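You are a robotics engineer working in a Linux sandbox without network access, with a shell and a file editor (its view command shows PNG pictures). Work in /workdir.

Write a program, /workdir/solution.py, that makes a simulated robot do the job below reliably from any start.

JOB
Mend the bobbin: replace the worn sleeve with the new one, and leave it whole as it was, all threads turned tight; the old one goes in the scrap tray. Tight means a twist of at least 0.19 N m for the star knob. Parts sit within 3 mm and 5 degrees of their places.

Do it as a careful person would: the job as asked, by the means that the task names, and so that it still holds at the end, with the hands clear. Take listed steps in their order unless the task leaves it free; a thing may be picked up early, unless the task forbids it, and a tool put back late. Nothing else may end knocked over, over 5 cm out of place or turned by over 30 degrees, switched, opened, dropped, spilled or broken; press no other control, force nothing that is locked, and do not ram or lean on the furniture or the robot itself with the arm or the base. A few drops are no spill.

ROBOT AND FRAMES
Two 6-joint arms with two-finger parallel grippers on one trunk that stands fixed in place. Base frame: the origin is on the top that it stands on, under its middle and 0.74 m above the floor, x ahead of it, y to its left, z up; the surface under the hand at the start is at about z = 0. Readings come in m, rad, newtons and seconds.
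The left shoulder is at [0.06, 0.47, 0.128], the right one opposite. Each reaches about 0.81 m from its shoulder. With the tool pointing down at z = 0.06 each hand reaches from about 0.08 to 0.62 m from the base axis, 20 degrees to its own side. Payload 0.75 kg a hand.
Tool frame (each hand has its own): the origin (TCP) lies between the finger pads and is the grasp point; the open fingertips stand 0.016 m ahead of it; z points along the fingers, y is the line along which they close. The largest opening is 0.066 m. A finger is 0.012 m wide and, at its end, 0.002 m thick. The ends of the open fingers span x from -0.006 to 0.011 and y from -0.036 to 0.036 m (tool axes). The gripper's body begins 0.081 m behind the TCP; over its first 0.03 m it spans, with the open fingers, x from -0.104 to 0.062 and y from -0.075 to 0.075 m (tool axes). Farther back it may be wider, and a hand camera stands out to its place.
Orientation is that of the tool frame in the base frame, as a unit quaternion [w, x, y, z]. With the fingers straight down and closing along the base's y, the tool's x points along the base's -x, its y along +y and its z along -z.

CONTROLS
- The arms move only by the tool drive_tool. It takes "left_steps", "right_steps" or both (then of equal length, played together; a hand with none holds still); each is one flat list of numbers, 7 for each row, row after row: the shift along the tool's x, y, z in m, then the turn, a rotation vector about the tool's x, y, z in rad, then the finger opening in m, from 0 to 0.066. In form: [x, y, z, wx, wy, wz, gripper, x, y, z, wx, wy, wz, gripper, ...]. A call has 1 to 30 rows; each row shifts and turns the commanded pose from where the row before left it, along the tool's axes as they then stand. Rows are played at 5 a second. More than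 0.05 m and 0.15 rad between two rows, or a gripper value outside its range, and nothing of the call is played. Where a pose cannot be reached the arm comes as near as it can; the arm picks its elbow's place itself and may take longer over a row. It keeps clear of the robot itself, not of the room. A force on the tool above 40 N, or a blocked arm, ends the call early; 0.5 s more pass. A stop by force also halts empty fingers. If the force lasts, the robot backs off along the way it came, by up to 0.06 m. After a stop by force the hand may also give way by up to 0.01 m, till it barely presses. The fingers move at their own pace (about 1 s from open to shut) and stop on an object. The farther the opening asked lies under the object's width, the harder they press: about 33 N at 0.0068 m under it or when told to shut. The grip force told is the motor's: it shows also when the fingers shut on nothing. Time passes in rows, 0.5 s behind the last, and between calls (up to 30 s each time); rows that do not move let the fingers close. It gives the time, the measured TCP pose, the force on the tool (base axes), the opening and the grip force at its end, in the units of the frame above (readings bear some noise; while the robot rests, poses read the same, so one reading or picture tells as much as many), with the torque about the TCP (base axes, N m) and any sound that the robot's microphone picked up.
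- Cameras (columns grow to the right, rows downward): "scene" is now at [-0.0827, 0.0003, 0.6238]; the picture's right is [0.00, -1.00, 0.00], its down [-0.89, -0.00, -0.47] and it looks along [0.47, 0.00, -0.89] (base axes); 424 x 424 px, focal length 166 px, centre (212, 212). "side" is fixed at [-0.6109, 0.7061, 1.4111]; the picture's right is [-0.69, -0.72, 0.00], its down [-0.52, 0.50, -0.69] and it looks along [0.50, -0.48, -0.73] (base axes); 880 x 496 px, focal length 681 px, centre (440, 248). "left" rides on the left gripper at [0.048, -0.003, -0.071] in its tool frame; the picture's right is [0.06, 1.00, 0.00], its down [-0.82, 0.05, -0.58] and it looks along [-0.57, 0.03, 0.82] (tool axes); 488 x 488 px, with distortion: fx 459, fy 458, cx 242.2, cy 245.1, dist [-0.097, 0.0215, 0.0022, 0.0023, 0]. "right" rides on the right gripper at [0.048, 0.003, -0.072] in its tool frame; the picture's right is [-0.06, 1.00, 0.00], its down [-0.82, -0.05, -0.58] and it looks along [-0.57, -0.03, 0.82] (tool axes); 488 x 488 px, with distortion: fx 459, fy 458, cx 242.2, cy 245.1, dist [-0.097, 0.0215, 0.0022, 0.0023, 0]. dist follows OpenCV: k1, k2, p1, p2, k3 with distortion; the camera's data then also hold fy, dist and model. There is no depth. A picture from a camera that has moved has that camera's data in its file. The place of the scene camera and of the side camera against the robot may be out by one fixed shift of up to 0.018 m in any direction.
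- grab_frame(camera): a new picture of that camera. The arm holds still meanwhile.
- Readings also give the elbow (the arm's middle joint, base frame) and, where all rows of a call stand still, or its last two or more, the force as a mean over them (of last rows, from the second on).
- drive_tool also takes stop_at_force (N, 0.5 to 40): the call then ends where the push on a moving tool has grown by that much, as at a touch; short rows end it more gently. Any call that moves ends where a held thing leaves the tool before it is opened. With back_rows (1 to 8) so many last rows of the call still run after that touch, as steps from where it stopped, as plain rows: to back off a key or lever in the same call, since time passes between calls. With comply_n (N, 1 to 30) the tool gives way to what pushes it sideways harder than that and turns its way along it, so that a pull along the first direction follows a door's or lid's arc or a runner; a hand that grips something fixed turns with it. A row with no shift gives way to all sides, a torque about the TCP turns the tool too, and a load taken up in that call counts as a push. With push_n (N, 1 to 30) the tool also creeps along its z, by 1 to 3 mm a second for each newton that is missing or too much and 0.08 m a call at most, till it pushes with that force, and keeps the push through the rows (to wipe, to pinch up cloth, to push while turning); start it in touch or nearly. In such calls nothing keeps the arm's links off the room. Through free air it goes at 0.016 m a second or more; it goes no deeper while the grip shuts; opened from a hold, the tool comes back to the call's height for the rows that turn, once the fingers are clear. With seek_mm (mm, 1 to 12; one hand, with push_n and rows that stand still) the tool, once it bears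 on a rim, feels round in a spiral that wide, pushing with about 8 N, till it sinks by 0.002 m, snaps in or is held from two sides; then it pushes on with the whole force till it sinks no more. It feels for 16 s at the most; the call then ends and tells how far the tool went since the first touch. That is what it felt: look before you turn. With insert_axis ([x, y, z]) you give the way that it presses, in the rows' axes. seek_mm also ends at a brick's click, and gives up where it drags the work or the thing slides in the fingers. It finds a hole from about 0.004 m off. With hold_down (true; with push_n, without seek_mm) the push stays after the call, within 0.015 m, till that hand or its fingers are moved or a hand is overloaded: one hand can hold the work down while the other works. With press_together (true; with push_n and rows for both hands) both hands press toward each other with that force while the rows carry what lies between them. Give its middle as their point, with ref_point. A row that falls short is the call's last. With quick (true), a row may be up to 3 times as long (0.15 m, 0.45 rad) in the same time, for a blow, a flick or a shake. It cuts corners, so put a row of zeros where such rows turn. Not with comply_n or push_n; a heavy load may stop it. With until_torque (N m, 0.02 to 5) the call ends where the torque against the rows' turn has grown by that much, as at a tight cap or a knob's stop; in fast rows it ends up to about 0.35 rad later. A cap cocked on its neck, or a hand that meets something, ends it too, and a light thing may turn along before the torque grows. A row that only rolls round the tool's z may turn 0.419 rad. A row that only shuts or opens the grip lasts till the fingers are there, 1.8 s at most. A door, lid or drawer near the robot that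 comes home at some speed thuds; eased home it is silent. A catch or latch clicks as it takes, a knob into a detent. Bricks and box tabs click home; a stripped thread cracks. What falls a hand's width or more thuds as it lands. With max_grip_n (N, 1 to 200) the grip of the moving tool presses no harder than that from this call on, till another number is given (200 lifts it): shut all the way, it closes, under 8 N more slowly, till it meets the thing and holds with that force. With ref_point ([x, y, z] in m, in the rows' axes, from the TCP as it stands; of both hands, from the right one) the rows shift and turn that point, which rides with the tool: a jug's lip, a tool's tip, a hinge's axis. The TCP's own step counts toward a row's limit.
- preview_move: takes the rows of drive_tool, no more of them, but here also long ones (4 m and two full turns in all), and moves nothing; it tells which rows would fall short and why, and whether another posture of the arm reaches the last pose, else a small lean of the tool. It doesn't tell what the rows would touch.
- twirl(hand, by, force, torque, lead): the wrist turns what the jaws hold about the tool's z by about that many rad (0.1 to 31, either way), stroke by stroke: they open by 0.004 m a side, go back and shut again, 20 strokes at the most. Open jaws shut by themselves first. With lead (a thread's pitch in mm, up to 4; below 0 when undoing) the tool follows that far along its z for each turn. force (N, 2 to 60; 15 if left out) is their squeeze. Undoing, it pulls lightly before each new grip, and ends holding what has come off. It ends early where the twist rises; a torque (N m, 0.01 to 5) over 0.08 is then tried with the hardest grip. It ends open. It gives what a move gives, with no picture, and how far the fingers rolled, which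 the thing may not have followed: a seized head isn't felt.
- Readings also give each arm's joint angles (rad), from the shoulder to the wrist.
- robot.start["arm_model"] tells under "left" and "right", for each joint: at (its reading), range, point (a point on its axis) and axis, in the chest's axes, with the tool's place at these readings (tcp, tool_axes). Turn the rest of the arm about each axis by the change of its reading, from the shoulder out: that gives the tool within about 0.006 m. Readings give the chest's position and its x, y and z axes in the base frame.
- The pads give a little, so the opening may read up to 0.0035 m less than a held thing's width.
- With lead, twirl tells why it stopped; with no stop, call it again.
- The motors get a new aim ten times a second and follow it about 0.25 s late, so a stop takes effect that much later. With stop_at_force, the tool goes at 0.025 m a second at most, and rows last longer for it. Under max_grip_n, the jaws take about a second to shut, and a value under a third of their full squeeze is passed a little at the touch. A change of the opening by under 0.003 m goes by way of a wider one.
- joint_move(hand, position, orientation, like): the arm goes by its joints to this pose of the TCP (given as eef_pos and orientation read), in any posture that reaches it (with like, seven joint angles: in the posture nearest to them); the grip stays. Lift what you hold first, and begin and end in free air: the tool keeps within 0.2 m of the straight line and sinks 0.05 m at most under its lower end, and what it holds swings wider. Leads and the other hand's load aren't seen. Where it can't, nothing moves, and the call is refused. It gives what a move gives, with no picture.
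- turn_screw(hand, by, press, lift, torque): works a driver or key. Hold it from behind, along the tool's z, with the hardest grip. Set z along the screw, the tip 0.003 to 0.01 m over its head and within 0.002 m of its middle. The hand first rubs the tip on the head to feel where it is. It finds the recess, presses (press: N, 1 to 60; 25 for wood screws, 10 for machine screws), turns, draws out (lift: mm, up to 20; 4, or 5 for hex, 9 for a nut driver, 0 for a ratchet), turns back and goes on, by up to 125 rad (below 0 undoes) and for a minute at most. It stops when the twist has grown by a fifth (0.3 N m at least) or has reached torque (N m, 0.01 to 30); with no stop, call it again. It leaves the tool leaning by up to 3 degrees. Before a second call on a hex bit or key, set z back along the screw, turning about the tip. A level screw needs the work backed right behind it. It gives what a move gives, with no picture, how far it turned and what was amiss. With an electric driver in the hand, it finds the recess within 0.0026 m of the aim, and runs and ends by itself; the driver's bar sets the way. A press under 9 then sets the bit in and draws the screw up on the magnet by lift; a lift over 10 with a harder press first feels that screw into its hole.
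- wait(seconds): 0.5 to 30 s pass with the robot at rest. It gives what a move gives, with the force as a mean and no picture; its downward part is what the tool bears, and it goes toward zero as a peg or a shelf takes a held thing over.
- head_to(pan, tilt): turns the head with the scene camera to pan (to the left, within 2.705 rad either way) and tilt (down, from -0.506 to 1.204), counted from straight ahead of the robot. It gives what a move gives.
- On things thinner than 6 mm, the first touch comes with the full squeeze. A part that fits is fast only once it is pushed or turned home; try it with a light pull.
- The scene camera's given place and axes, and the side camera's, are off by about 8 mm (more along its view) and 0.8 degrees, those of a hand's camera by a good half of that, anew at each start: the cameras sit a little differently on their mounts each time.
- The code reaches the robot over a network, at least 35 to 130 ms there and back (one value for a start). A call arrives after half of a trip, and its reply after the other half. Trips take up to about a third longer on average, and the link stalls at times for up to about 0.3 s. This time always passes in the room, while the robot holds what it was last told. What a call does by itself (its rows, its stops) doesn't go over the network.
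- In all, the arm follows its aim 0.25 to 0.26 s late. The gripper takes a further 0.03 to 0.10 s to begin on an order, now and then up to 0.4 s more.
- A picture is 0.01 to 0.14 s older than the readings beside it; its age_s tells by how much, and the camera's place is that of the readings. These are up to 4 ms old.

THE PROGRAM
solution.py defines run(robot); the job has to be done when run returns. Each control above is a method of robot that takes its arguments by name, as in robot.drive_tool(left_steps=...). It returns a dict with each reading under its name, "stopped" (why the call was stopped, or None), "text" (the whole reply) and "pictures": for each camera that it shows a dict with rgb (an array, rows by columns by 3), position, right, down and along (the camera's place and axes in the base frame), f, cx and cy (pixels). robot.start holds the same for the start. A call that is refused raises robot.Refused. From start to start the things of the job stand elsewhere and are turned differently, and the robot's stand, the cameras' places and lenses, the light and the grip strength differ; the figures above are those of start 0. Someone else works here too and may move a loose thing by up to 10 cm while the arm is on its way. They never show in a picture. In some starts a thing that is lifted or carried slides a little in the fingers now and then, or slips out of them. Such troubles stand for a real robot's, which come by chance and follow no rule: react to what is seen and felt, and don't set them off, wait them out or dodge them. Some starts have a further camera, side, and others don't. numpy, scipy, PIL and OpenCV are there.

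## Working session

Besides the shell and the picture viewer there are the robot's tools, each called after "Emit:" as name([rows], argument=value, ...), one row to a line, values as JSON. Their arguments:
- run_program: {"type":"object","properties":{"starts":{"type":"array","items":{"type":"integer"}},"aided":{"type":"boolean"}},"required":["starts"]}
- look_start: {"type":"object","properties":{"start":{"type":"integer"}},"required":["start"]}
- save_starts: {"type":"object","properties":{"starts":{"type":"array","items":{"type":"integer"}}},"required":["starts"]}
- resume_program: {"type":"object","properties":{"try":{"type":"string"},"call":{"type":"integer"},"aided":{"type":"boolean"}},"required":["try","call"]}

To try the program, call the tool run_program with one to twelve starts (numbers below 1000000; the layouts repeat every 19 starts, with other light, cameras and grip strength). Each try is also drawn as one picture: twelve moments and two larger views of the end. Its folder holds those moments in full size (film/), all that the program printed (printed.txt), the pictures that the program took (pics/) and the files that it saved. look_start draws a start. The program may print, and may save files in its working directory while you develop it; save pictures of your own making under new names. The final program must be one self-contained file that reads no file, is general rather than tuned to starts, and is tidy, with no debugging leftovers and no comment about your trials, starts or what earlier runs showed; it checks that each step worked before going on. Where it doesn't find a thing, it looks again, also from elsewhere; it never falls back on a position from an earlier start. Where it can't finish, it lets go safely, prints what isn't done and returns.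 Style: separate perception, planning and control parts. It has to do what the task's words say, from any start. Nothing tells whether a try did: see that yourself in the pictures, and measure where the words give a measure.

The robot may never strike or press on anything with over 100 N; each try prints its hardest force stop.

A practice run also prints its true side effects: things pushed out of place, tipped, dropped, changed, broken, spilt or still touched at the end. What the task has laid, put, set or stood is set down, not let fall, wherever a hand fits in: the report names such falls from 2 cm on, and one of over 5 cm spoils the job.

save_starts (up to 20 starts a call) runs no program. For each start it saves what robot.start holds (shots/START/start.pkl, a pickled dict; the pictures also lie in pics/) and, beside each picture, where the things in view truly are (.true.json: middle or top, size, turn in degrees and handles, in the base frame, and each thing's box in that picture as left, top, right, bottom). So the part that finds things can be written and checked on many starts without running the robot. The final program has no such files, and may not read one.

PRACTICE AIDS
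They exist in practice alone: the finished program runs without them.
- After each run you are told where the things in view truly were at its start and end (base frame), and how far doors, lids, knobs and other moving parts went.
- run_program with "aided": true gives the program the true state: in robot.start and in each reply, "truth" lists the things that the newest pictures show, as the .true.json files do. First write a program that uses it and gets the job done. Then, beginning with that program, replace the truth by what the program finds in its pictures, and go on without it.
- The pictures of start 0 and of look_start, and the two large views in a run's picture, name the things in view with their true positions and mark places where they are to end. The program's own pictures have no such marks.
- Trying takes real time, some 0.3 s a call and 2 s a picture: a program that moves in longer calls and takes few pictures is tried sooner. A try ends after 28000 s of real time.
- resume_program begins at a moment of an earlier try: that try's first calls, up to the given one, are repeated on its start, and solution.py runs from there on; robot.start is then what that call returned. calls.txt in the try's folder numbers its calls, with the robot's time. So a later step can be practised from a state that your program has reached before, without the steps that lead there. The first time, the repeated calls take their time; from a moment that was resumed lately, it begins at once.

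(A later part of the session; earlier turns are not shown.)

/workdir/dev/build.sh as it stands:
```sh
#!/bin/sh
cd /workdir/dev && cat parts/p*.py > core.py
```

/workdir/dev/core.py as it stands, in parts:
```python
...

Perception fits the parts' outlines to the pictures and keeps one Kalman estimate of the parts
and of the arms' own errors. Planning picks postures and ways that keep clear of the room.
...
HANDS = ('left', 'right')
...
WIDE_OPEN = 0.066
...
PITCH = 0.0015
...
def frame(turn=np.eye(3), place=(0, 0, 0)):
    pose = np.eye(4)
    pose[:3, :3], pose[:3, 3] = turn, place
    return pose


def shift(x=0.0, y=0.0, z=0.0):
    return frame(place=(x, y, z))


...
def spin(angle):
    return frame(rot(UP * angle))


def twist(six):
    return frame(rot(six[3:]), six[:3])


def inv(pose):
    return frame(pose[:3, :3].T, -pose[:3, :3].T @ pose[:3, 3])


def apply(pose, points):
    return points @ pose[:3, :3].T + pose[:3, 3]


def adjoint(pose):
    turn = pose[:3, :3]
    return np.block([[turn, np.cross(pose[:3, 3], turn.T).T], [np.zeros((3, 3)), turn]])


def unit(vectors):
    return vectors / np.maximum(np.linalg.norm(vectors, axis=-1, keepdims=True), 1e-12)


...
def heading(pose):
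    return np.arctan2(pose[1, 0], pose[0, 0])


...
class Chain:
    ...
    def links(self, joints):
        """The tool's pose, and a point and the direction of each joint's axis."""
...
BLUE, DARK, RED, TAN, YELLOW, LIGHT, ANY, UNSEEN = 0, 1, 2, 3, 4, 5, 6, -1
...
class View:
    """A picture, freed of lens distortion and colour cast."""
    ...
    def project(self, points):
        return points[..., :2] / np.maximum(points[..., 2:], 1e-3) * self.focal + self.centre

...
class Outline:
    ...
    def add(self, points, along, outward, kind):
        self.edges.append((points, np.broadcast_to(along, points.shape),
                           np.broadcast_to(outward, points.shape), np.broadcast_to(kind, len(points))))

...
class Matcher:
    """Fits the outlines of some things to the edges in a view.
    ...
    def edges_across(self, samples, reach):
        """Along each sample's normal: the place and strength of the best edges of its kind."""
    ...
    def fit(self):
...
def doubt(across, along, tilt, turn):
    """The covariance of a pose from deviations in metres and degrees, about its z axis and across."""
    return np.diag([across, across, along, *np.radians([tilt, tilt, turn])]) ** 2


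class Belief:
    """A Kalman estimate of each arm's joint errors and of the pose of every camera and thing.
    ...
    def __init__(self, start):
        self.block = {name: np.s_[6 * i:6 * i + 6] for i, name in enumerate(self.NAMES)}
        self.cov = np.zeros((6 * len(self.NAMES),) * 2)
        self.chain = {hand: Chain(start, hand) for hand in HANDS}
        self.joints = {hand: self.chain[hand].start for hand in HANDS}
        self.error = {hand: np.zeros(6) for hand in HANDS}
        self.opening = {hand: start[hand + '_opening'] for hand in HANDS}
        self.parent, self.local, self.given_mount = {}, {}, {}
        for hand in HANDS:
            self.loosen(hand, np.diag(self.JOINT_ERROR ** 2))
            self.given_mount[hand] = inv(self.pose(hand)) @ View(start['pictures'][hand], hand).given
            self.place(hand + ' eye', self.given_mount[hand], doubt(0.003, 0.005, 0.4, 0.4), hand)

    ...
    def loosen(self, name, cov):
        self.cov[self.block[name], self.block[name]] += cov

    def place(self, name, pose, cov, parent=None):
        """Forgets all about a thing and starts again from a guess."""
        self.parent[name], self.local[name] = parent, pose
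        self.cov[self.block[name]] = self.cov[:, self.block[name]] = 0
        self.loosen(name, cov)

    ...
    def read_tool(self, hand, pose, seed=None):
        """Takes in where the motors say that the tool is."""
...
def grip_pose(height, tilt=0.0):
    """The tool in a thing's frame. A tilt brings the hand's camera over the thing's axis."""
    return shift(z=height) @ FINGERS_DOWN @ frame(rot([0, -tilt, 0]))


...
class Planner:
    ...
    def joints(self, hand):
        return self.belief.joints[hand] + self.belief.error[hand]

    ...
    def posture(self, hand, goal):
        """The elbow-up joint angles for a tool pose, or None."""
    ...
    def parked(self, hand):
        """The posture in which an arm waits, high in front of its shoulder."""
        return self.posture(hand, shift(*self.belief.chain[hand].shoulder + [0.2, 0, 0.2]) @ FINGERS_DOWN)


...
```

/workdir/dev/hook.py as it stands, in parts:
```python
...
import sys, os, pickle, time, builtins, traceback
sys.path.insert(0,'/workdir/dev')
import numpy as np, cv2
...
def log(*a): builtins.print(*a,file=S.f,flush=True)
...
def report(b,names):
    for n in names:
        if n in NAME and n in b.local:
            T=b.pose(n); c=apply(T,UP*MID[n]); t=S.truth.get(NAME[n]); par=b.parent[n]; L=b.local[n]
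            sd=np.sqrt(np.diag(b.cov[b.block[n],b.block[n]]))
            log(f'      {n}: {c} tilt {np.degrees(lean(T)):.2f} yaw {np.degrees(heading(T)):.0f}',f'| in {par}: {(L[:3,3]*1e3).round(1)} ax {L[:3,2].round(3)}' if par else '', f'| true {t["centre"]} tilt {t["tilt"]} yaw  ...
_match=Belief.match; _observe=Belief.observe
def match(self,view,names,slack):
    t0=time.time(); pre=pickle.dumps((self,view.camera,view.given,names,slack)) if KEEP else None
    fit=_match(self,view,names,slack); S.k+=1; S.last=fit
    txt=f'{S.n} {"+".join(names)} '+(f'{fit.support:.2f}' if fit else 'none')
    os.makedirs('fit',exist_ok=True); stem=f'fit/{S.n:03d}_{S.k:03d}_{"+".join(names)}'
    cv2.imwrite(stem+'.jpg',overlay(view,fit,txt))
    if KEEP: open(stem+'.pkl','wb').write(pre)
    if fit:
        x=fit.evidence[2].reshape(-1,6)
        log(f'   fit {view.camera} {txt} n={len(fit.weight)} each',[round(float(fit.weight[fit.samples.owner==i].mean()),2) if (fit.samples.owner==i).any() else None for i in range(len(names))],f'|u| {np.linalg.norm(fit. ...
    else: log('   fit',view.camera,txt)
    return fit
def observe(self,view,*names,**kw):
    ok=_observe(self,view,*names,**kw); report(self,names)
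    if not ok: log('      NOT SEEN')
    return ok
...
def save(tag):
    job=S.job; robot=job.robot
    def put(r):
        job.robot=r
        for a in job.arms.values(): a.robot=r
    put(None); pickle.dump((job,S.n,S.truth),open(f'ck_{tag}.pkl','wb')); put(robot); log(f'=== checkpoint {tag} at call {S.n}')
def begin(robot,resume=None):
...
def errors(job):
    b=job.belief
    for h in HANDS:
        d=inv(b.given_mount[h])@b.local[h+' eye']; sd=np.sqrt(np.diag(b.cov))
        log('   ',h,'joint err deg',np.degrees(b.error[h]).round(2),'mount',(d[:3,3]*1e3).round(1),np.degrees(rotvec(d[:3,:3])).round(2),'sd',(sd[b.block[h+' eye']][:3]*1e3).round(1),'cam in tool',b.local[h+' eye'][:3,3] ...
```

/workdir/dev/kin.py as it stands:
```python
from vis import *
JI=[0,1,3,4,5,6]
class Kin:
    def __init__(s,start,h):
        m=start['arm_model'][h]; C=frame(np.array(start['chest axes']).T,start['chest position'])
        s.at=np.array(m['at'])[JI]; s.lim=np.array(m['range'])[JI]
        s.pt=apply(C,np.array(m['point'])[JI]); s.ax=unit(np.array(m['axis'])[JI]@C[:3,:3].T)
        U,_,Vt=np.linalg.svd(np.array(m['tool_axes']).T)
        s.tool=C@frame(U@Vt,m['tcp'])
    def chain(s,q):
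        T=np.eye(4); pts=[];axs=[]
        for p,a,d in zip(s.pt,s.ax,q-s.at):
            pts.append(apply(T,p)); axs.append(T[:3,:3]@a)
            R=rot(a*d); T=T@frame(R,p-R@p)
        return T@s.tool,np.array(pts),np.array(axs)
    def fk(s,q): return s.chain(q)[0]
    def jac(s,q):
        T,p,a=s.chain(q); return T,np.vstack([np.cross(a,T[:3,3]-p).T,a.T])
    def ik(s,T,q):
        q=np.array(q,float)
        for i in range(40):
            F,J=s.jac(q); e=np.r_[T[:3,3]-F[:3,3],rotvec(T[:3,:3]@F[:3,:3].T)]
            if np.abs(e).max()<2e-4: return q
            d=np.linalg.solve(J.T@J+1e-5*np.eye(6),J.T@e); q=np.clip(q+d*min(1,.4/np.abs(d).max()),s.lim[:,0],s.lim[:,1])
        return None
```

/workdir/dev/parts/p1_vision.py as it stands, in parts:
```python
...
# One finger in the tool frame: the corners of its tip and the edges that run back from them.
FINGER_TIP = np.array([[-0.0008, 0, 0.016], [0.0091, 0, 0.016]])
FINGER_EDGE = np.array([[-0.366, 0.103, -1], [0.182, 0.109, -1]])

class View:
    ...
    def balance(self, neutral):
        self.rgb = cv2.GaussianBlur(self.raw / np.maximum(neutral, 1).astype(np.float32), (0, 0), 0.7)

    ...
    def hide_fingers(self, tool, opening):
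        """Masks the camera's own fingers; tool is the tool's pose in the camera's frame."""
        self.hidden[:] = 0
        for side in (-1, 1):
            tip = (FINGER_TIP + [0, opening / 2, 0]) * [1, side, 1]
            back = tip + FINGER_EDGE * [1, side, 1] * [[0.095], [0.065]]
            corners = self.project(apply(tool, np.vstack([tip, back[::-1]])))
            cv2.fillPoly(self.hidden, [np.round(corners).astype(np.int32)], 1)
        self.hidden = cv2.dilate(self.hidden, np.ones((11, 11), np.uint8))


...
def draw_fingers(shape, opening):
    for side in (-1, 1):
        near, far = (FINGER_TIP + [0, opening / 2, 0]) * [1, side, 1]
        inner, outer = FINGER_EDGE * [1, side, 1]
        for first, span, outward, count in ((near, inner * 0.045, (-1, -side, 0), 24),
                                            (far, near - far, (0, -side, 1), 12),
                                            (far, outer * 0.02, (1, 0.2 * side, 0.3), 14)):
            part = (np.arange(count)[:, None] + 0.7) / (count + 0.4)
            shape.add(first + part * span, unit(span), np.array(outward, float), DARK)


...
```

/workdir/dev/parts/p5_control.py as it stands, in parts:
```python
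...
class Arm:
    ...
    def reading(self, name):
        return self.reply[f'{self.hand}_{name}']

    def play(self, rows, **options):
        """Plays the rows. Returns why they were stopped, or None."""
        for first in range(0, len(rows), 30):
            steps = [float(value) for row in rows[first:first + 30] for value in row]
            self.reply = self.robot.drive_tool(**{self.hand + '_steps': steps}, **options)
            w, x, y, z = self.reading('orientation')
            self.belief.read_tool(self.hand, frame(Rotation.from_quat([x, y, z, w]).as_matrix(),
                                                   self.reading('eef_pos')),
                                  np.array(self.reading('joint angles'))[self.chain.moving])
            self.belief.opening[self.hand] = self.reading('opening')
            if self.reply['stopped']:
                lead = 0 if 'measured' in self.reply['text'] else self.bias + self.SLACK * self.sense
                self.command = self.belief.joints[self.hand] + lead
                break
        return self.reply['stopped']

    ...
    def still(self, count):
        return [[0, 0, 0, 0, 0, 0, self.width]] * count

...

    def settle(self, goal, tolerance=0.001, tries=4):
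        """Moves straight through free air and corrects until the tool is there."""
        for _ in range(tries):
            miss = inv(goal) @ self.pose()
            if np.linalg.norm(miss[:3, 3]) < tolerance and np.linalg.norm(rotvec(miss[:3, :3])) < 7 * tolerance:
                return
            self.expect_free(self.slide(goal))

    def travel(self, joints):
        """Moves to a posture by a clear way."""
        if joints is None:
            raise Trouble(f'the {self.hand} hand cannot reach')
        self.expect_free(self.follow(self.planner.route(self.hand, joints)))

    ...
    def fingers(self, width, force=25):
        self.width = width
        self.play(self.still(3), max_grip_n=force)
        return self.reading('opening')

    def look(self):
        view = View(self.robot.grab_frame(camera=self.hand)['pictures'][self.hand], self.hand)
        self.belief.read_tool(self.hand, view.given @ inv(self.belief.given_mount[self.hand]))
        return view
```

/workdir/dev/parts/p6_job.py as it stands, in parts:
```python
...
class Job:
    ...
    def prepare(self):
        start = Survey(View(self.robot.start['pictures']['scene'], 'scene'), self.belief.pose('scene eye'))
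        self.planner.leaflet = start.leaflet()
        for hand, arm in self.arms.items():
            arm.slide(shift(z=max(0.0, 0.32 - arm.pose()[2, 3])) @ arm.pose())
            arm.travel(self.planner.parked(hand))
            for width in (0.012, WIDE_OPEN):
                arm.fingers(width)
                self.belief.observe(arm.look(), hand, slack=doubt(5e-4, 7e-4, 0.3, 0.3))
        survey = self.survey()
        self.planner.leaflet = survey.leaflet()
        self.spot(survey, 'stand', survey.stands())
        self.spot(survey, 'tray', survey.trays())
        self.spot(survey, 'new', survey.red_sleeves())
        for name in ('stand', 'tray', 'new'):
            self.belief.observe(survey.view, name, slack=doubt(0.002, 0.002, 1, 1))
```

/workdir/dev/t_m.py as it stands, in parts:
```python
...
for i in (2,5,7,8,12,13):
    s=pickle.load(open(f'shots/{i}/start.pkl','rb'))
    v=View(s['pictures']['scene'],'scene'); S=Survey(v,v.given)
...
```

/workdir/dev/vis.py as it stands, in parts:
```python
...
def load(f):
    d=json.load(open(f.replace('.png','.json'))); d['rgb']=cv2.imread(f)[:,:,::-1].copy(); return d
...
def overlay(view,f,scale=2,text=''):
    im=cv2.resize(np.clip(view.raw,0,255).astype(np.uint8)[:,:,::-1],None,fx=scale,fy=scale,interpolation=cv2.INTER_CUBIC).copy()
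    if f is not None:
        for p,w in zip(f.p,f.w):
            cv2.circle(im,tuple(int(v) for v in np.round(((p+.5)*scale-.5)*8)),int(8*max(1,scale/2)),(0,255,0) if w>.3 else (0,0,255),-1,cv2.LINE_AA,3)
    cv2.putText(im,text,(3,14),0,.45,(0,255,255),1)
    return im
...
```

View /workdir/pics/m.png

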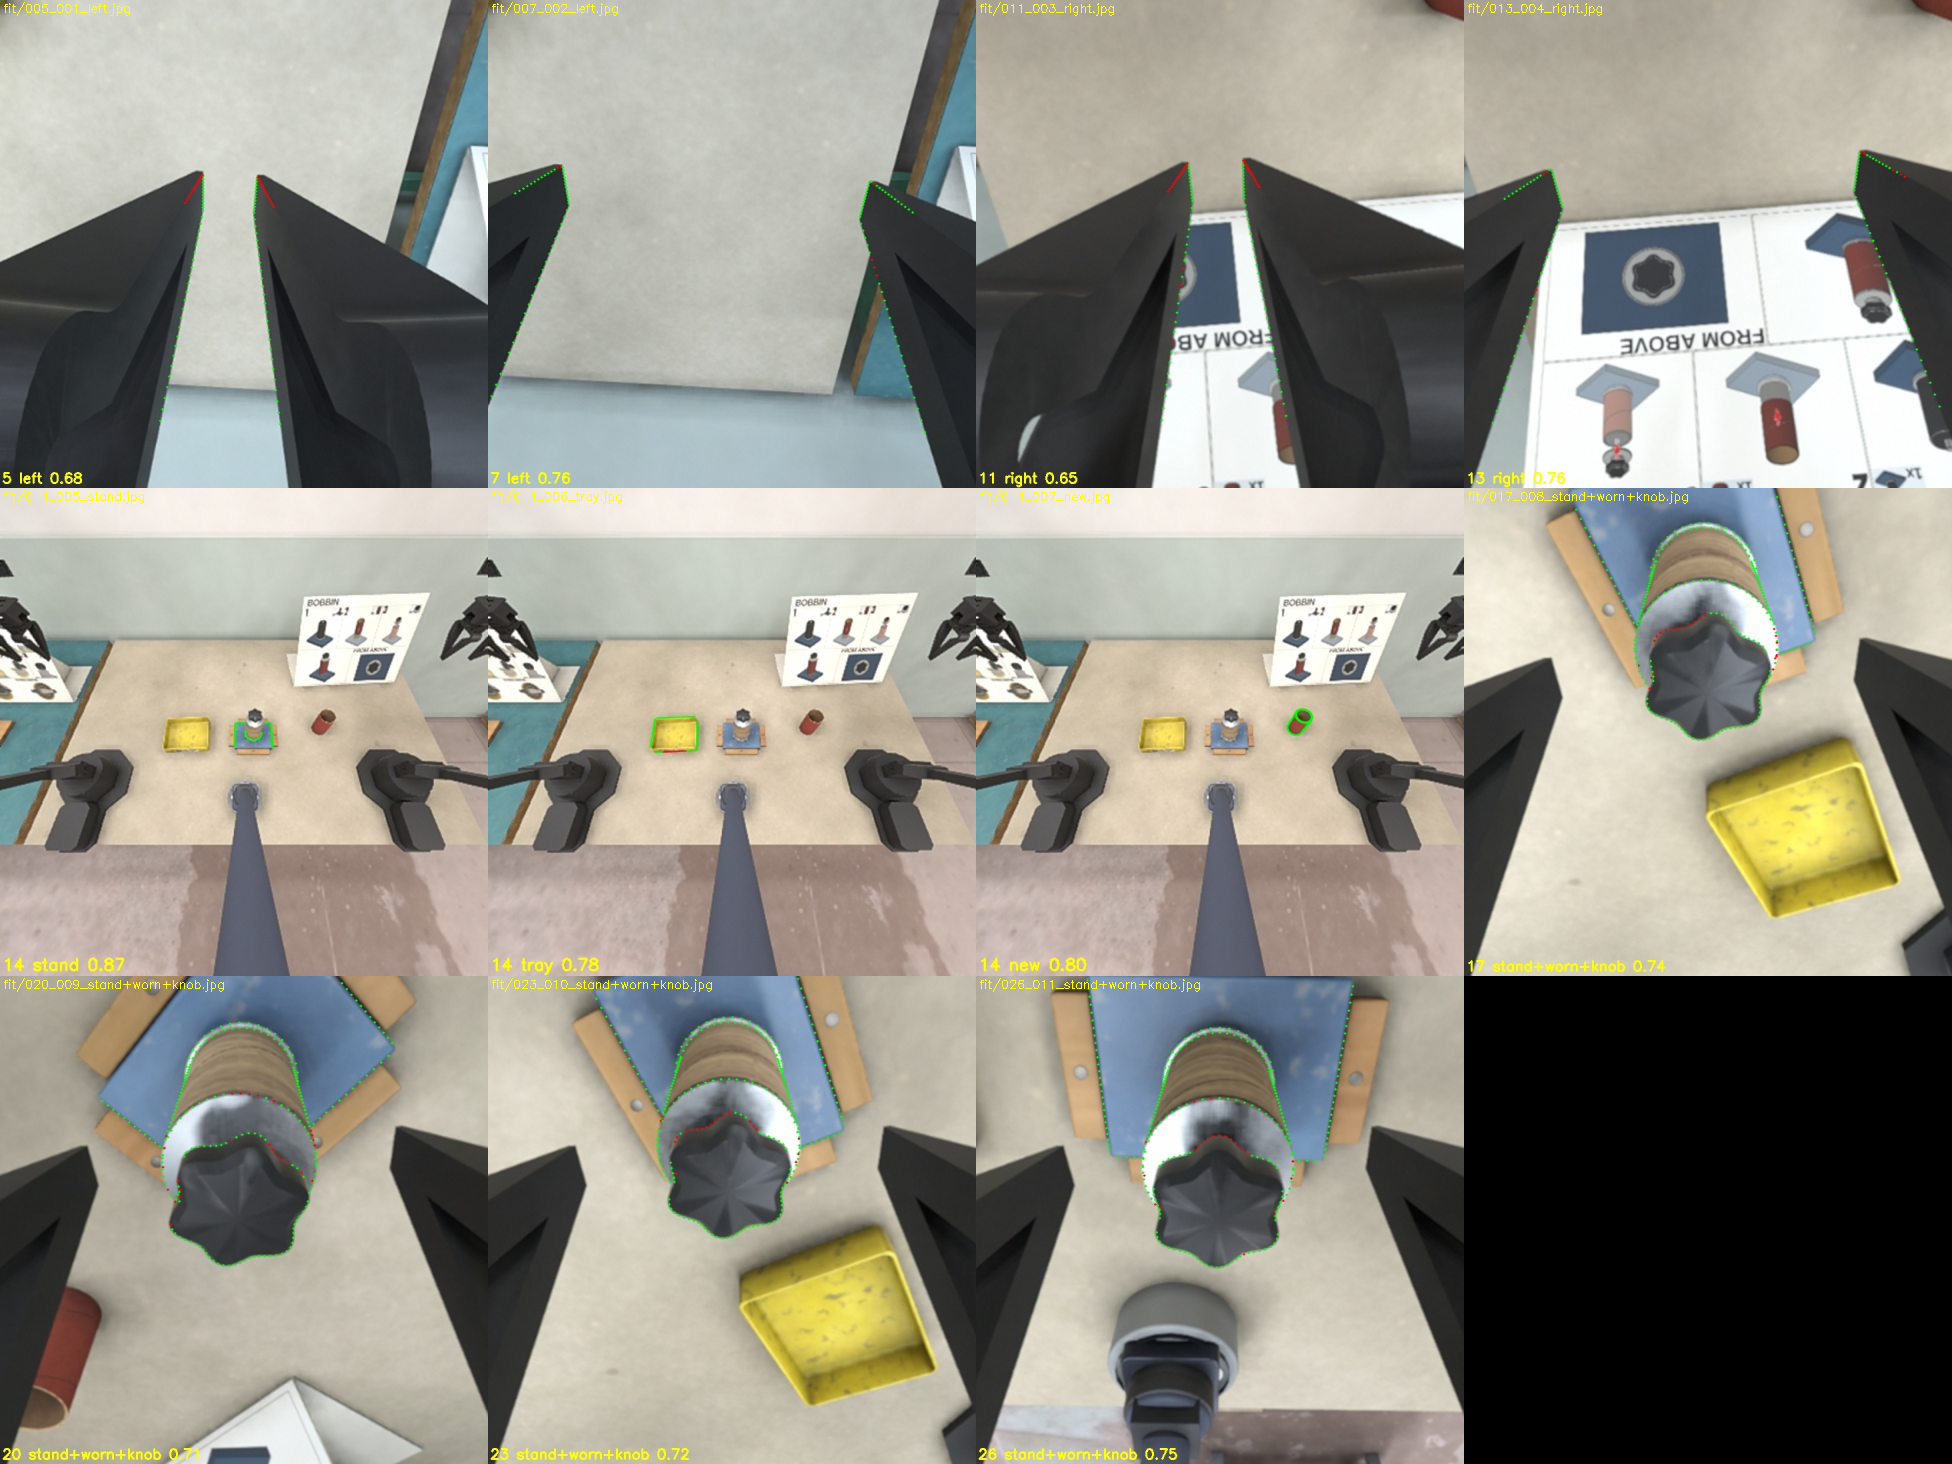

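```bash
cd /workdir; export OMP_NUM_THREADS=1 OPENBLAS_NUM_THREADS=1; cat > dev/cal5.py <<'E'
import sys; sys.path.insert(0,'/workdir/dev')
import pickle, json, core
from core import *
from vis import load
from scipy.optimize import least_squares
np.set_printoptions(precision=4,suppress=True,linewidth=170)
pics=[]
for i in range(19):
    s=pickle.load(open(f'shots/{i}/start.pkl','rb')); b=Belief(s)
    for h in HANDS: pics.append(((i,h),View(s['pictures'][h],h),s[h+'_opening'],b.given_mount[h]))
gm={h:pics[k][3] for k,h in enumerate(HANDS)}
for n,h,o in ((5,'left',.0118),(7,'left',.066),(11,'right',.0115),(13,'right',.0653)):
    pics.append(((0,h),View(load(f'runs/008_start0/pics/{n:03d}_{h}.png'),h),o,gm[h]))
print('given mounts',np.mean([p[3][:3,3] for p in pics[:38:2]],0),np.std([p[3][:3,3] for p in pics[:38:2]],0))
g=np.array([-0.0008,0.0091,-0.366,0.103,0.0091,0.001,0.182,0.45,0.0])
def lines(g,o):
    out=[]
    for side in (-1,1):
        m=np.array([1,side,1]); y=o/2+g[8]
        B=np.array([g[0],y,.016])*m; A=np.array([g[1],y,.016])*m; A2=np.array([g[4],y+g[5],.016])*m
        out+=[(B,np.array([g[2],g[3],-1])*m*.045,(-1,-side,0),24),(A,B-A,(0,-side,1),12),(A2,np.array([g[6],g[7],-1])*m*.018,(1,.2*side,.3),16)]
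    return out
def draw(shape,g,o):
    for first,span,outward,count in lines(g,o):
        part=(np.arange(count)[:,None]+.7)/(count+.4); shape.add(first+part*span,unit(span),np.array(outward,float),DARK)
keys=sorted({p[0] for p in pics}); mounts={k:np.zeros(6) for k in keys}; sd=np.r_[.0025,.0025,.0045,np.radians([.3]*3)]
for it in range(4):
    data=[]; ims=[]
    for key,v,o,M in pics:
        T=inv(M@twist(mounts[key])); basis=adjoint(inv(T))@np.diag(sd)*(1 if it==0 else .3)
        m=Matcher(v,{'f':(T,lambda s:draw(s,g,o))},['f'],basis); f=m.fit()
        S=f.samples; place,st=m.edges_across(S,12 if it<2 else 4)
        k=(st*np.exp(-.5*(place/(8 if it<2 else 2))**2)).argmax(1); r=np.arange(len(k)); pts=S.pixel+S.normal*place[r,k][:,None]; ok=st[r,k]>.6
        T2=T@twist(basis@f.u); L=lines(g,o)
        d=[]
        for a,sp,_,c in L:
            q=v.project(apply(T2,a+(np.arange(c)[:,None]+.7)/(c+.4)*sp)); d.append(np.linalg.norm(S.pixel[:,None]-q,axis=2).min(1))
        data.append((key,v,o,M,pts[ok],np.argmin(d,0)[ok]))
        import hook; ims.append(cv2.resize(hook.overlay(v,f,f'{f.support:.2f}'),(488,488)))
    def res(x):
        out=[(x[9:].reshape(-1,6)/sd).ravel(),[(x[8])/2e-4,(x[4]-x[1])/1e-3]]
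        for key,v,o,M,pts,idx in data:
            k=keys.index(key); T=inv(M@twist(x[9+6*k:15+6*k])); L=lines(x[:9],o)
            a=v.project(apply(T,np.array([l[0] for l in L]))); b=v.project(apply(T,np.array([l[0]+l[1] for l in L])))
            n=unit(b-a)[:,::-1]*[1,-1]; e=((pts-a[idx])*n[idx]).sum(1)*(3 if o<.03 else 1); out.append(np.sign(e)*np.sqrt(2*np.log1p((e/.7)**2))*.5)
        return np.concatenate(out)
    x=np.r_[g,np.concatenate([mounts[k] for k in keys])]
    r=least_squares(res,x,x_scale=np.r_[[1e-3,1e-3,.02,.02,1e-3,1e-3,.02,.02,1e-3],np.tile(sd,len(keys))],max_nfev=12)
    g=r.x[:9]; mounts={k:r.x[9+6*i:15+6*i] for i,k in enumerate(keys)}; A=np.array(list(mounts.values()))
    print(it,g,'cost',r.cost,'mean',A.mean(0)*1e3,'sd',A.std(0)*1e3)
for k in keys:
    if k[0] in (0,11,16): print(k,mounts[k]*1e3)
cv2.imwrite('pics/m.png',np.vstack([np.hstack(ims[-4:]),np.hstack(ims[2:6])]))
E
python3 dev/cal5.py; sed -n 1,200p dev/cal2.py | head -50
```

```text
import sys,pickle; sys.path.insert(0,'dev')
from kin import *
from scipy.optimize import least_squares
D=pickle.load(open('dev/cal1.pkl','rb'))
def quat(q): return Rot.from_quat([q[1],q[2],q[3],q[0]]).as_matrix()
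for run in ('006_start0','006_start16','006_start11'):
    st=pickle.load(open(f'runs/{run}/start.pkl','rb'))
    for h in ('right','left'):
        K=Kin(st,h); ds=[d for d in D if d['run']==run and d['cam']==h and d['sup']>0.55]
        E=[];FK=[]
        for d in ds:
            C=d['W']@inv(d['T']); tool=frame(quat(d['r'][h+'_orientation']),d['r'][h+'_eef_pos']); q=np.array(d['r'][h+'_joint angles'])[JI]
            M=inv(tool)@d['pose']; Tt=C@inv(M)
            E.append(np.r_[(Tt[:3,3]-tool[:3,3])*1e3,np.degrees(rotvec(Tt[:3,:3]@tool[:3,:3].T))])
            F=K.fk(q); FK.append(np.r_[(F[:3,3]-tool[:3,3])*1e3,np.degrees(rotvec(F[:3,:3]@tool[:3,:3].T))])
            d.update(C=C,tool=tool,q=q,M=M)
        E=np.array(E);FK=np.array(FK)
        print(run,h,len(ds),'err mean',E.mean(0).round(1),'sd',E.std(0).round(1),'| fk-read',FK.mean(0).round(1),FK.std(0).round(1))
        def res(x):
            o=[]
            for d in ds:
                F=K.fk(d['q']+x[:6])@inv(K.fk(d['q']))@d['tool']
                Tt=d['C']@inv(d['M']@twist(x[6:12]))
                o.append(np.r_[(Tt[:3,3]-F[:3,3])*1e3,np.degrees(rotvec(Tt[:3,:3]@F[:3,:3].T))*3])
            return np.r_[np.ravel(o),x[:6]/0.05,x[6:9]/0.003,x[9:12]/0.008]
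        s=least_squares(res,np.zeros(12)); r=s.fun[:-12].reshape(-1,6)
        print('    dq',np.degrees(s.x[:6]).round(2),'mount',(s.x[6:9]*1e3).round(1),np.degrees(s.x[9:]).round(2),'res',(r.std(0)/[1,1,1,3,3,3]).round(2))Traceback (most recent call last):
  File "/workdir/dev/cal5.py", line 13, in <module>
    pics.append(((0,h),View(load(f'runs/008_start0/pics/{n:03d}_{h}.png'),h),o,gm[h]))
                            ~~~~^^^^^^^^^^^^^^^^^^^^^^^^^^^^^^^^^^^^^^^^^
  File "/workdir/dev/vis.py", line 20, in load
    d=json.load(open(f.replace('.png','.json'))); d['rgb']=cv2.imread(f)[:,:,::-1].copy(); return d
                ~~~~^^^^^^^^^^^^^^^^^^^^^^^^^^^
FileNotFoundError: [Errno 2] No such file or directory: 'runs/008_start0/pics/005_left.json'
```

View /workdir/pics/m.png

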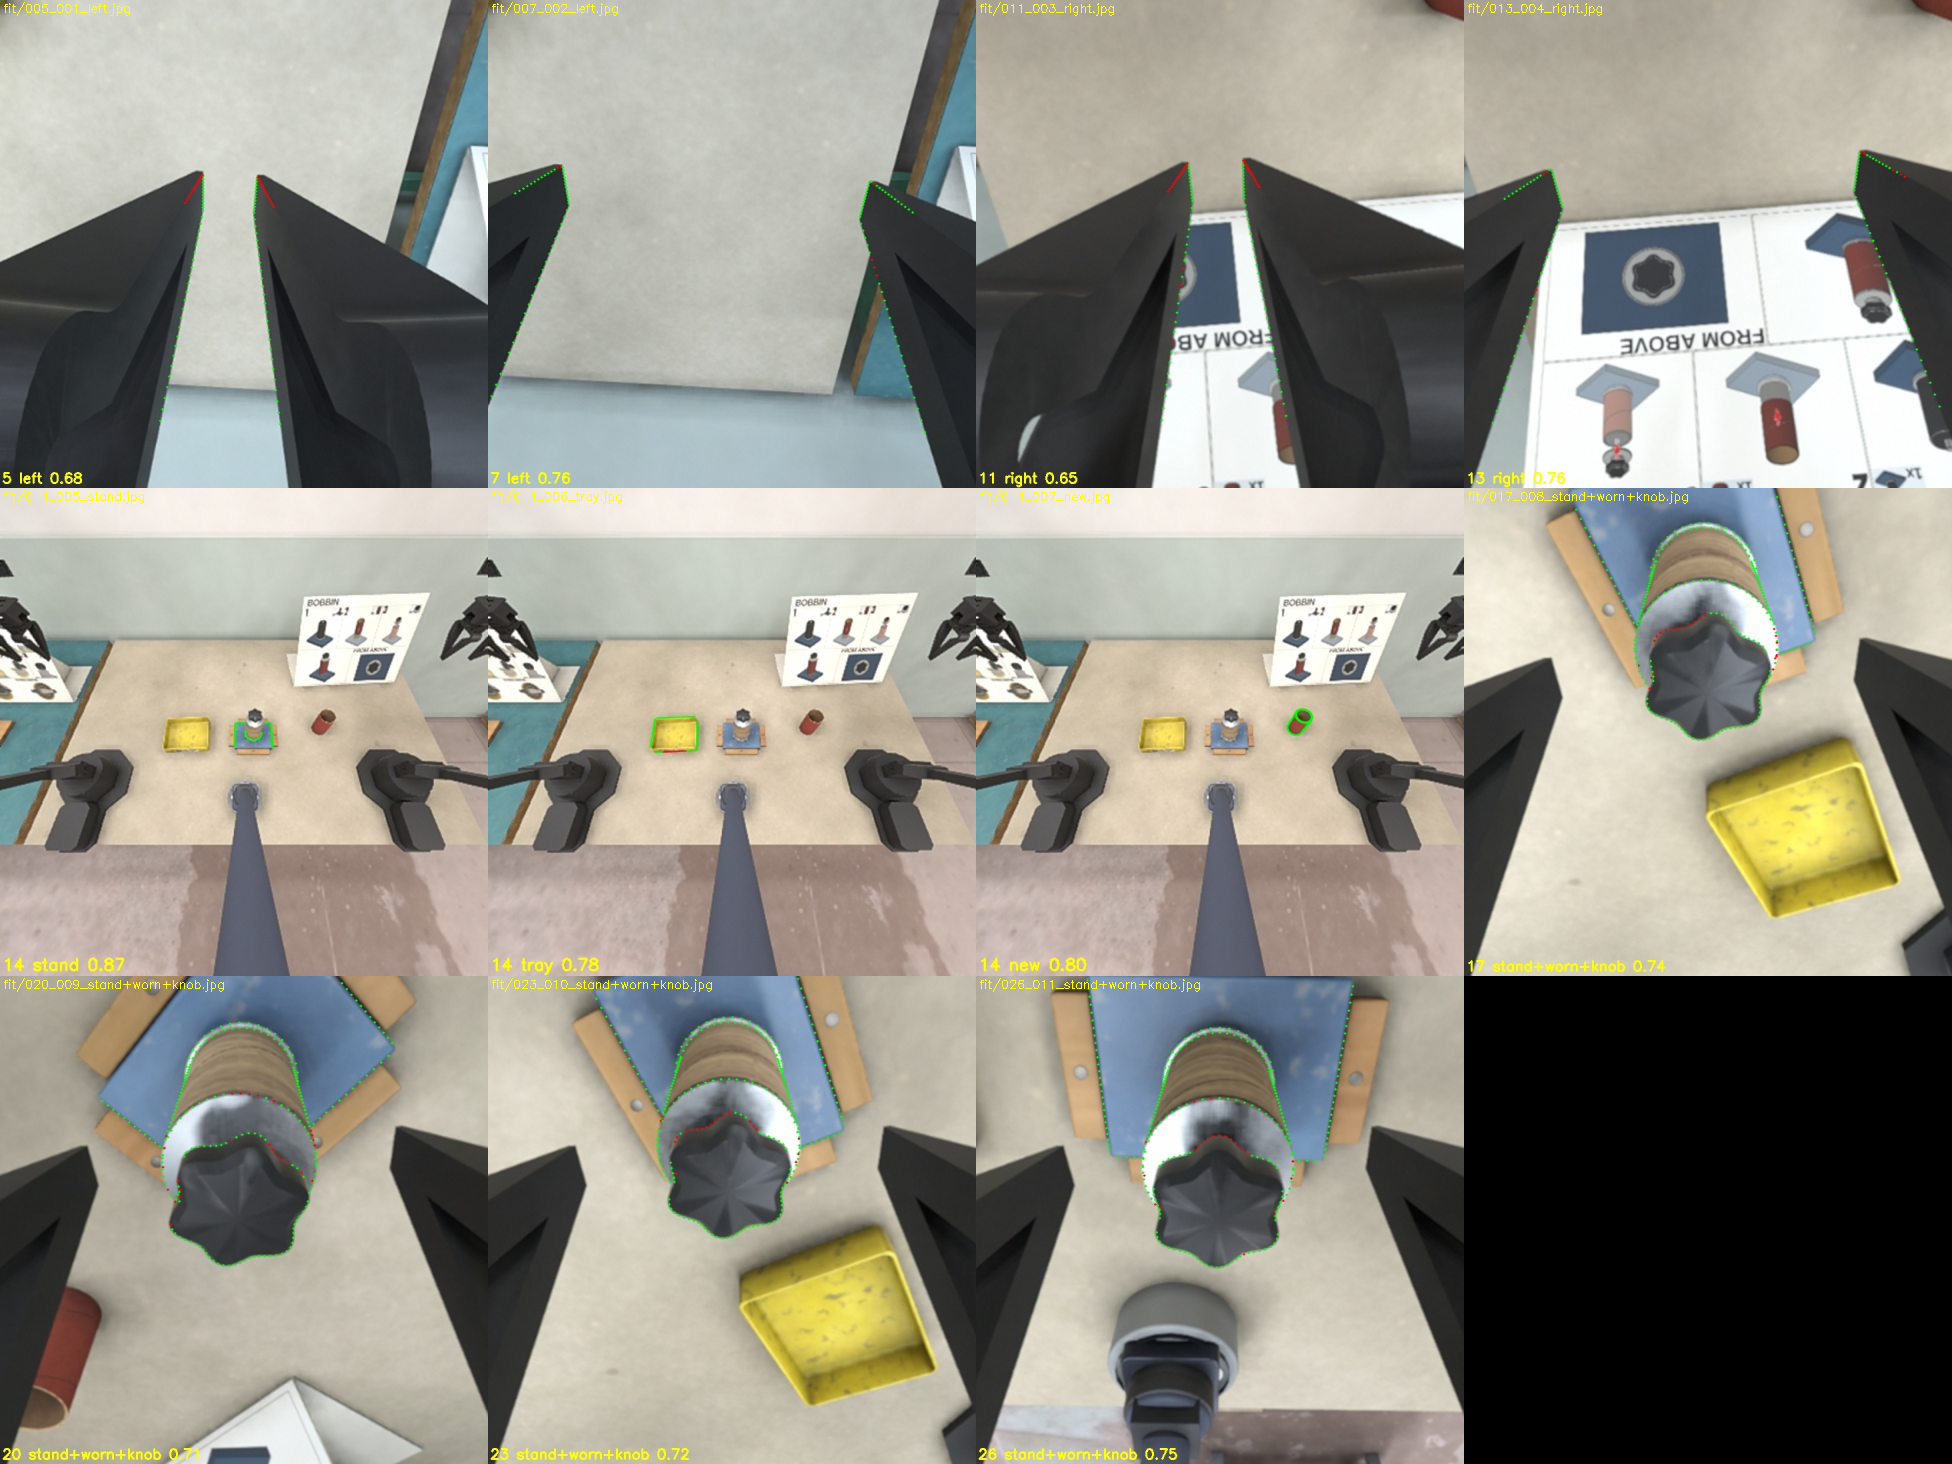

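```bash
cd /workdir; export OMP_NUM_THREADS=1 OPENBLAS_NUM_THREADS=1; ls runs/008_start0/pics/*.png | xargs -n1 basename | tr '\n' ' '; cat runs/008_start0/calls.txt | head -8; python3 - <<'E'
import glob,re
L=sorted(glob.glob('runs/008_start0/pics/*_left.png'))[1:3]; R=sorted(glob.glob('runs/008_start0/pics/*_right.png'))[1:3]
n=[int(re.findall(r'/(\d+)_[lr]',f)[-1]) for f in L+R]
s=open('dev/cal5.py').read().replace("((5,'left',.0118),(7,'left',.066),(11,'right',.0115),(13,'right',.0653))",f"(({n[0]},'left',.0118),({n[1]},'left',.066),({n[2]},'right',.0115),({n[3]},'right',.0653))")
open('dev/cal5.py','w').write(s)
E
python3 dev/cal5.py; python3 dev/cal2.py | grep -A1 "^006" | grep -v '^--' | cut -c1-130
```

```text
000_left.png 000_right.png 000_scene.png 000_side.png 006_left.png 009_left.png 014_right.png 016_right.png 017_scene.png 021_right.png 025_right.png 029_right.png 033_right.png 1 2.9 s drive_tool
2 9.6 s drive_tool
3 11.6 s drive_tool
4 14.3 s drive_tool
5 14.4 s grab_frame
6 17.3 s drive_tool
7 17.4 s grab_frame
8 19.5 s drive_tool
given mounts [ 0.0475 -0.003  -0.0718] [0.0004 0.0003 0.0002]
0 [-0.0008  0.0092 -0.3598  0.0991  0.0092  0.0017  0.1941  0.456   0.    ] cost 497.296443020962 mean [ 0.7458 -0.0773  0.5636 -0.049   0.6908  0.7058] sd [2.8846 2.5029 5.1353 1.9897 3.0606 4.2789]
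1 [-0.0007  0.0092 -0.3572  0.0977  0.0092  0.0019  0.201   0.4311 -0.    ] cost 255.59349823129912 mean [ 0.6563 -0.1268  0.6387 -0.2189  1.0297  0.8528] sd [2.7856 2.4307 5.059  3.3229 4.574  4.51  ]
2 [-0.0007  0.0092 -0.3602  0.0992  0.0092  0.002   0.2001  0.4337 -0.0001] cost 216.9454332922404 mean [ 0.6488 -0.1555  0.7688 -0.219   1.0889  0.7983] sd [2.7771 2.4313 5.0539 3.3281 4.7174 4.4754]
3 [-0.0007  0.0092 -0.3609  0.0996  0.0092  0.002   0.2     0.434  -0.0001] cost 218.82505447891873 mean [ 0.6474 -0.1626  0.8019 -0.2163  1.102   0.8108] sd [2.7804 2.4308 5.0529 3.308  4.7061 4.4829]
(0, 'left') [ 2.3165 -3.5907 -4.3569  1.628  13.7994  5.384 ]
(0, 'right') [ 0.2558 -0.468  -2.6809  1.9775 -3.2185  4.5767]
(11, 'left') [ 0.8324 -4.329   0.3209  5.2641  3.991   2.0326]
(11, 'right') [-1.2545  1.0996 -1.5292  1.3597 -1.7906  5.8437]
(16, 'left') [ 0.2872 -2.2074  0.185   2.8911  1.9545 -7.7617]
(16, 'right') [ 4.2229  2.1836  4.6086  0.4725 -4.1114 -0.6579]
006_start0 right 24 err mean [-1.9 -3.7  3.6  1.   1.6  1.8] sd [2.1 1.2 0.5 0.2 0.6 0.4] | fk-read [ 0.1  0.1  0.   0.   0.  -0. 
    dq [-0.85 -0.51  0.57  2.13 -0.34 -2.82] mount [ 0.3 -0.7 -4.2] [ 0.17 -0.05 -0.13] res [0.36 0.31 0.5  0.15 0.06 0.13]
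006_start0 left 24 err mean [ 1.5  7.3  4.6  0.1  1.2 -0.3] sd [3.  1.9 0.9 0.6 0.3 0.4] | fk-read [ 0.1  0.   0.1 -0.   0.  -0. ]
    dq [-0.82 -0.2  -0.35  1.69  1.04 -1.09] mount [ 1.9 -3.4 -4.1] [0.24 0.53 0.37] res [0.46 0.81 0.44 0.2  0.13 0.28]
006_start16 right 23 err mean [-11.   13.8  -1.    3.1  -0.4  -0. ] sd [2.5 3.5 2.1 0.4 0.5 0.9] | fk-read [ 0.  -0.2 -0.1 -0.  -0
    dq [ 0.97 -0.79  0.86  1.02 -3.39  0.85] mount [6.2 1.7 4.3] [ 0.32 -0.01 -0.11] res [0.81 1.7  1.12 0.3  0.24 0.77]
006_start16 left 24 err mean [ 0.   1.8  1.2  0.3 -0.   1. ] sd [1.1 0.8 0.4 0.3 0.3 0.2] | fk-read [-0.1 -0.2  0.   0.  -0.  -0. 
    dq [ 0.11 -0.03 -0.53 -0.35  0.53  1.09] mount [ 0.4 -2.1  0.2] [ 0.32 -0.23 -0.2 ] res [0.2  0.38 0.35 0.21 0.12 0.14]
006_start11 right 24 err mean [ 3.1 -6.   1.5 -1.6  1.  -0.2] sd [1.1 0.9 0.6 0.3 0.4 0.4] | fk-read [-0.1 -0.   0.1  0.  -0.  -0.
    dq [-0.64  0.58 -0.32  0.01  1.47 -0.51] mount [-2.6  1.9 -3.5] [0.32 0.16 0.16] res [0.56 0.46 0.55 0.14 0.18 0.35]
006_start11 left 24 err mean [-1.6 -2.1 -4.7  1.  -2.4  0.3] sd [1.5 0.8 1.3 0.2 0.3 0.2] | fk-read [ 0.1 -0.1 -0.1  0.  -0.  -0. 
    dq [ 1.26  0.61 -0.38 -2.5  -0.7   1.24] mount [ 0.1 -2.4 -0.4] [0.78 0.13 0.06] res [0.23 0.26 0.46 0.14 0.06 0.16]
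```

```bash
cd /workdir; python3 - <<'E'
def sub(p,a,b):
    s=open(p).read(); assert a in s,(p,a); open(p,'w').write(s.replace(a,b))
v='dev/parts/p1_vision.py'
sub(v,'''FINGER_TIP = np.array([[-0.0008, 0, 0.016], [0.0091, 0, 0.016]])
FINGER_EDGE = np.array([[-0.366, 0.103, -1], [0.182, 0.109, -1]])''','''FINGER_TIP = np.array([[-0.0007, 0, 0.016], [0.0092, 0, 0.016], [0.0092, 0.002, 0.016]])
FINGER_EDGE = np.array([[-0.361, 0.1, -1], [0.2, 0.434, -1]])''')
sub(v,"back = tip + FINGER_EDGE","back = tip[::2] + FINGER_EDGE")
sub(v,"near, far = (FINGER_TIP","near, far, rear = (FINGER_TIP")
sub(v,"(far, outer * 0.02, (1, 0.2 * side, 0.3), 14))","(rear, outer * 0.018, (1, 0.2 * side, 0.3), 16))")
c='dev/parts/p5_control.py'
sub(c,'''            self.reply = self.robot.drive_tool(**{self.hand + '_steps': steps}, **options)
            w, x, y, z = self.reading('orientation')
            self.belief.read_tool(self.hand, frame(Rotation.from_quat([x, y, z, w]).as_matrix(),
                                                   self.reading('eef_pos')),
                                  np.array(self.reading('joint angles'))[self.chain.moving])
            self.belief.opening[self.hand] = self.reading('opening')
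''','''            self.take_in(self.robot.drive_tool(**{self.hand + '_steps': steps}, **options))
''')
sub(c,'''    def play(self, rows''','''    def take_in(self, reply):
        self.reply = reply
        w, x, y, z = self.reading('orientation')
        pose = frame(Rotation.from_quat([x, y, z, w]).as_matrix(), self.reading('eef_pos'))
        self.belief.read_tool(self.hand, pose, np.array(self.reading('joint angles'))[self.chain.moving])
        self.belief.opening[self.hand] = self.reading('opening')

    def anchor(self):
        """Sends the command as an absolute pose, so that it is known exactly. Needs free air."""
        pose, like = self.chain.tool(self.command), np.zeros(7)
        like[self.chain.moving] = self.command
        x, y, z, w = Rotation.from_matrix(pose[:3, :3]).as_quat().tolist()
        self.take_in(self.robot.joint_move(hand=self.hand, position=pose[:3, 3].tolist(),
                                           orientation=[w, x, y, z], like=like.tolist()))
        self.bias = self.command - self.belief.joints[self.hand] - self.SLACK * self.sense

    def play(self, rows''')
sub(c,'''    def settle(self''','''    def roll(self, angle, pace=0.35, **options):
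        """Turns the last joint alone, until it reads the angle."""
        change = angle - self.command[5]
        count = int(abs(change) / pace) + 1
        tool, _, axes = self.chain.links(self.command)
        row = [0, 0, 0, 0, 0, change / count * np.sign(axes[5] @ tool[:3, 2]), self.width]
        self.command, self.sense = np.r_[self.command[:5], angle], np.r_[self.sense[:5], np.sign(change)]
        return self.play([row] * count + self.still(1), **options)

    def settle(self''')
sub('dev/parts/p6_job.py','''            arm.travel(self.planner.parked(hand))
''','''            arm.travel(self.planner.parked(hand))
            arm.anchor()
''')
sub('dev/hook.py',"pre=pickle.dumps((self,view.camera,view.given,names,slack))","pre=pickle.dumps((self,slim(view),names,slack))")
sub('dev/hook.py',"_match=Belief.match;","""def slim(view):
    import copy
    v=copy.copy(view); v.neutral=np.median((view.raw/np.maximum(view.rgb,1e-3)).reshape(-1,3),0); v.raw=cv2.imencode('.png',np.clip(view.raw+.5,0,255).astype(np.uint8))[1]; v.rgb=None; v.hidden=None
    return v
def unslim(f):
    b,v,names,slack=pickle.load(open(f,'rb')); v.raw=cv2.imdecode(v.raw,1).astype(np.float32); v.balance(v.neutral); v.hidden=np.zeros(v.raw.shape[:2],np.uint8)
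    return b,v,names,slack
_match=Belief.match;""")
E
dev/build.sh; cat > solution.py <<'E'
import sys; sys.path.insert(0,'/workdir/dev')
from hook import *
def run(robot):
    job=begin(robot); b=job.belief; P=job.planner
    job.prepare(); errors(job); save('ready')
    st=b.pose('stand'); h=min(HANDS,key=lambda h:np.linalg.norm(b.chain[h].shoulder-st[:3,3])); arm=job.arms[h]
    d=st[:3,3]-arm.chain.shoulder; az=np.arctan2(d[1],d[0])
    def axis(): 
        st=b.pose('stand'); return st@spin(az-heading(st))
    for roll in (0,2.0,-2.0):
        goal=axis()@spin(roll)@shift(x=-0.03)@grip_pose(0.21 if roll==0 else 0.19)
        arm.travel(P.posture(h,goal))
        b.observe(arm.look(),'stand','worn','knob')
    errors(job); save('looked')
    def at(z):
        T=b.pose('stand')@grip_pose(z); return T@spin(heading(inv(T)@arm.pose()))
    arm.settle(at(0.19),0.002)
    sg=np.sign(arm.chain.links(arm.command)[2][5]@arm.chain.tool(arm.command)[:3,2]); log('sign',sg)
    for k in range(9):
        arm.roll(2.75*sg)
        arm.settle(at(b.local['knob'][2,3]+0.028))
        b.loosen('stand',doubt(5e-4,1e-5,0.02,0.5))
        b.observe(arm.look(),'stand','worn','knob')
        arm.settle(at(b.local['knob'][2,3]+0.028))
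        log('tool in stand',b.pose(h,'stand')[:3,3]*1e3,b.pose(h,'stand')[:3,2])
        if k==6: save('s6')
        arm.fingers(0)
        arm.roll(-2.75*sg)
        log('tool in stand',b.pose(h,'stand')[:3,3]*1e3,b.pose(h,'stand')[:3,2]); report(b,['knob','stand'])
        arm.fingers(WIDE_OPEN)
        b.local['knob']=b.local['knob']@shift(z=5.5/2/np.pi*PITCH)@spin(5.5); b.loosen('knob',doubt(2e-4,7e-4,.2,8))
        b.observe(arm.look(),'stand','worn','knob')
    errors(job)
E
```

```text
(no output)
```

Emit:
run_program(starts=[0], aided=true)

```text
start 0: the program ran to its end; ended at 218 s after 117 calls; force stops 0; side effects: none; picture: runs/009_start0/film.png
truly, at the start (base frame, m): new sleeve middle [0.248, -0.271, 0.044], turned -35.0 degrees; star knob middle [0.215, -0.03, 0.135], turned -90.0 degrees; worn sleeve middle [0.215, -0.03, 0.074], turned -90.0 degrees; drum scrap top [0.215, 0.2, 0.004], turned -87.0 degrees; bobbin stand middle [0.215, -0.03, 0.067], turned -90.0 degrees; scrap tray middle [0.215, 0.2, 0.018], turned -87.0 degrees; leaflet middle [0.548, -0.406, 0.133], turned -87.0 degrees
truly, at the end (base frame, m): new sleeve middle [0.248, -0.271, 0.044], turned -35.0 degrees; star knob middle [0.215, -0.029, 0.144], turned -157.0 degrees; worn sleeve middle [0.215, -0.029, 0.074], turned -90.0 degrees; drum scrap top [0.215, 0.2, 0.004], turned -87.0 degrees; bobbin stand middle [0.215, -0.029, 0.067], turned -90.0 degrees; scrap tray middle [0.215, 0.2, 0.018], turned -87.0 degrees
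```

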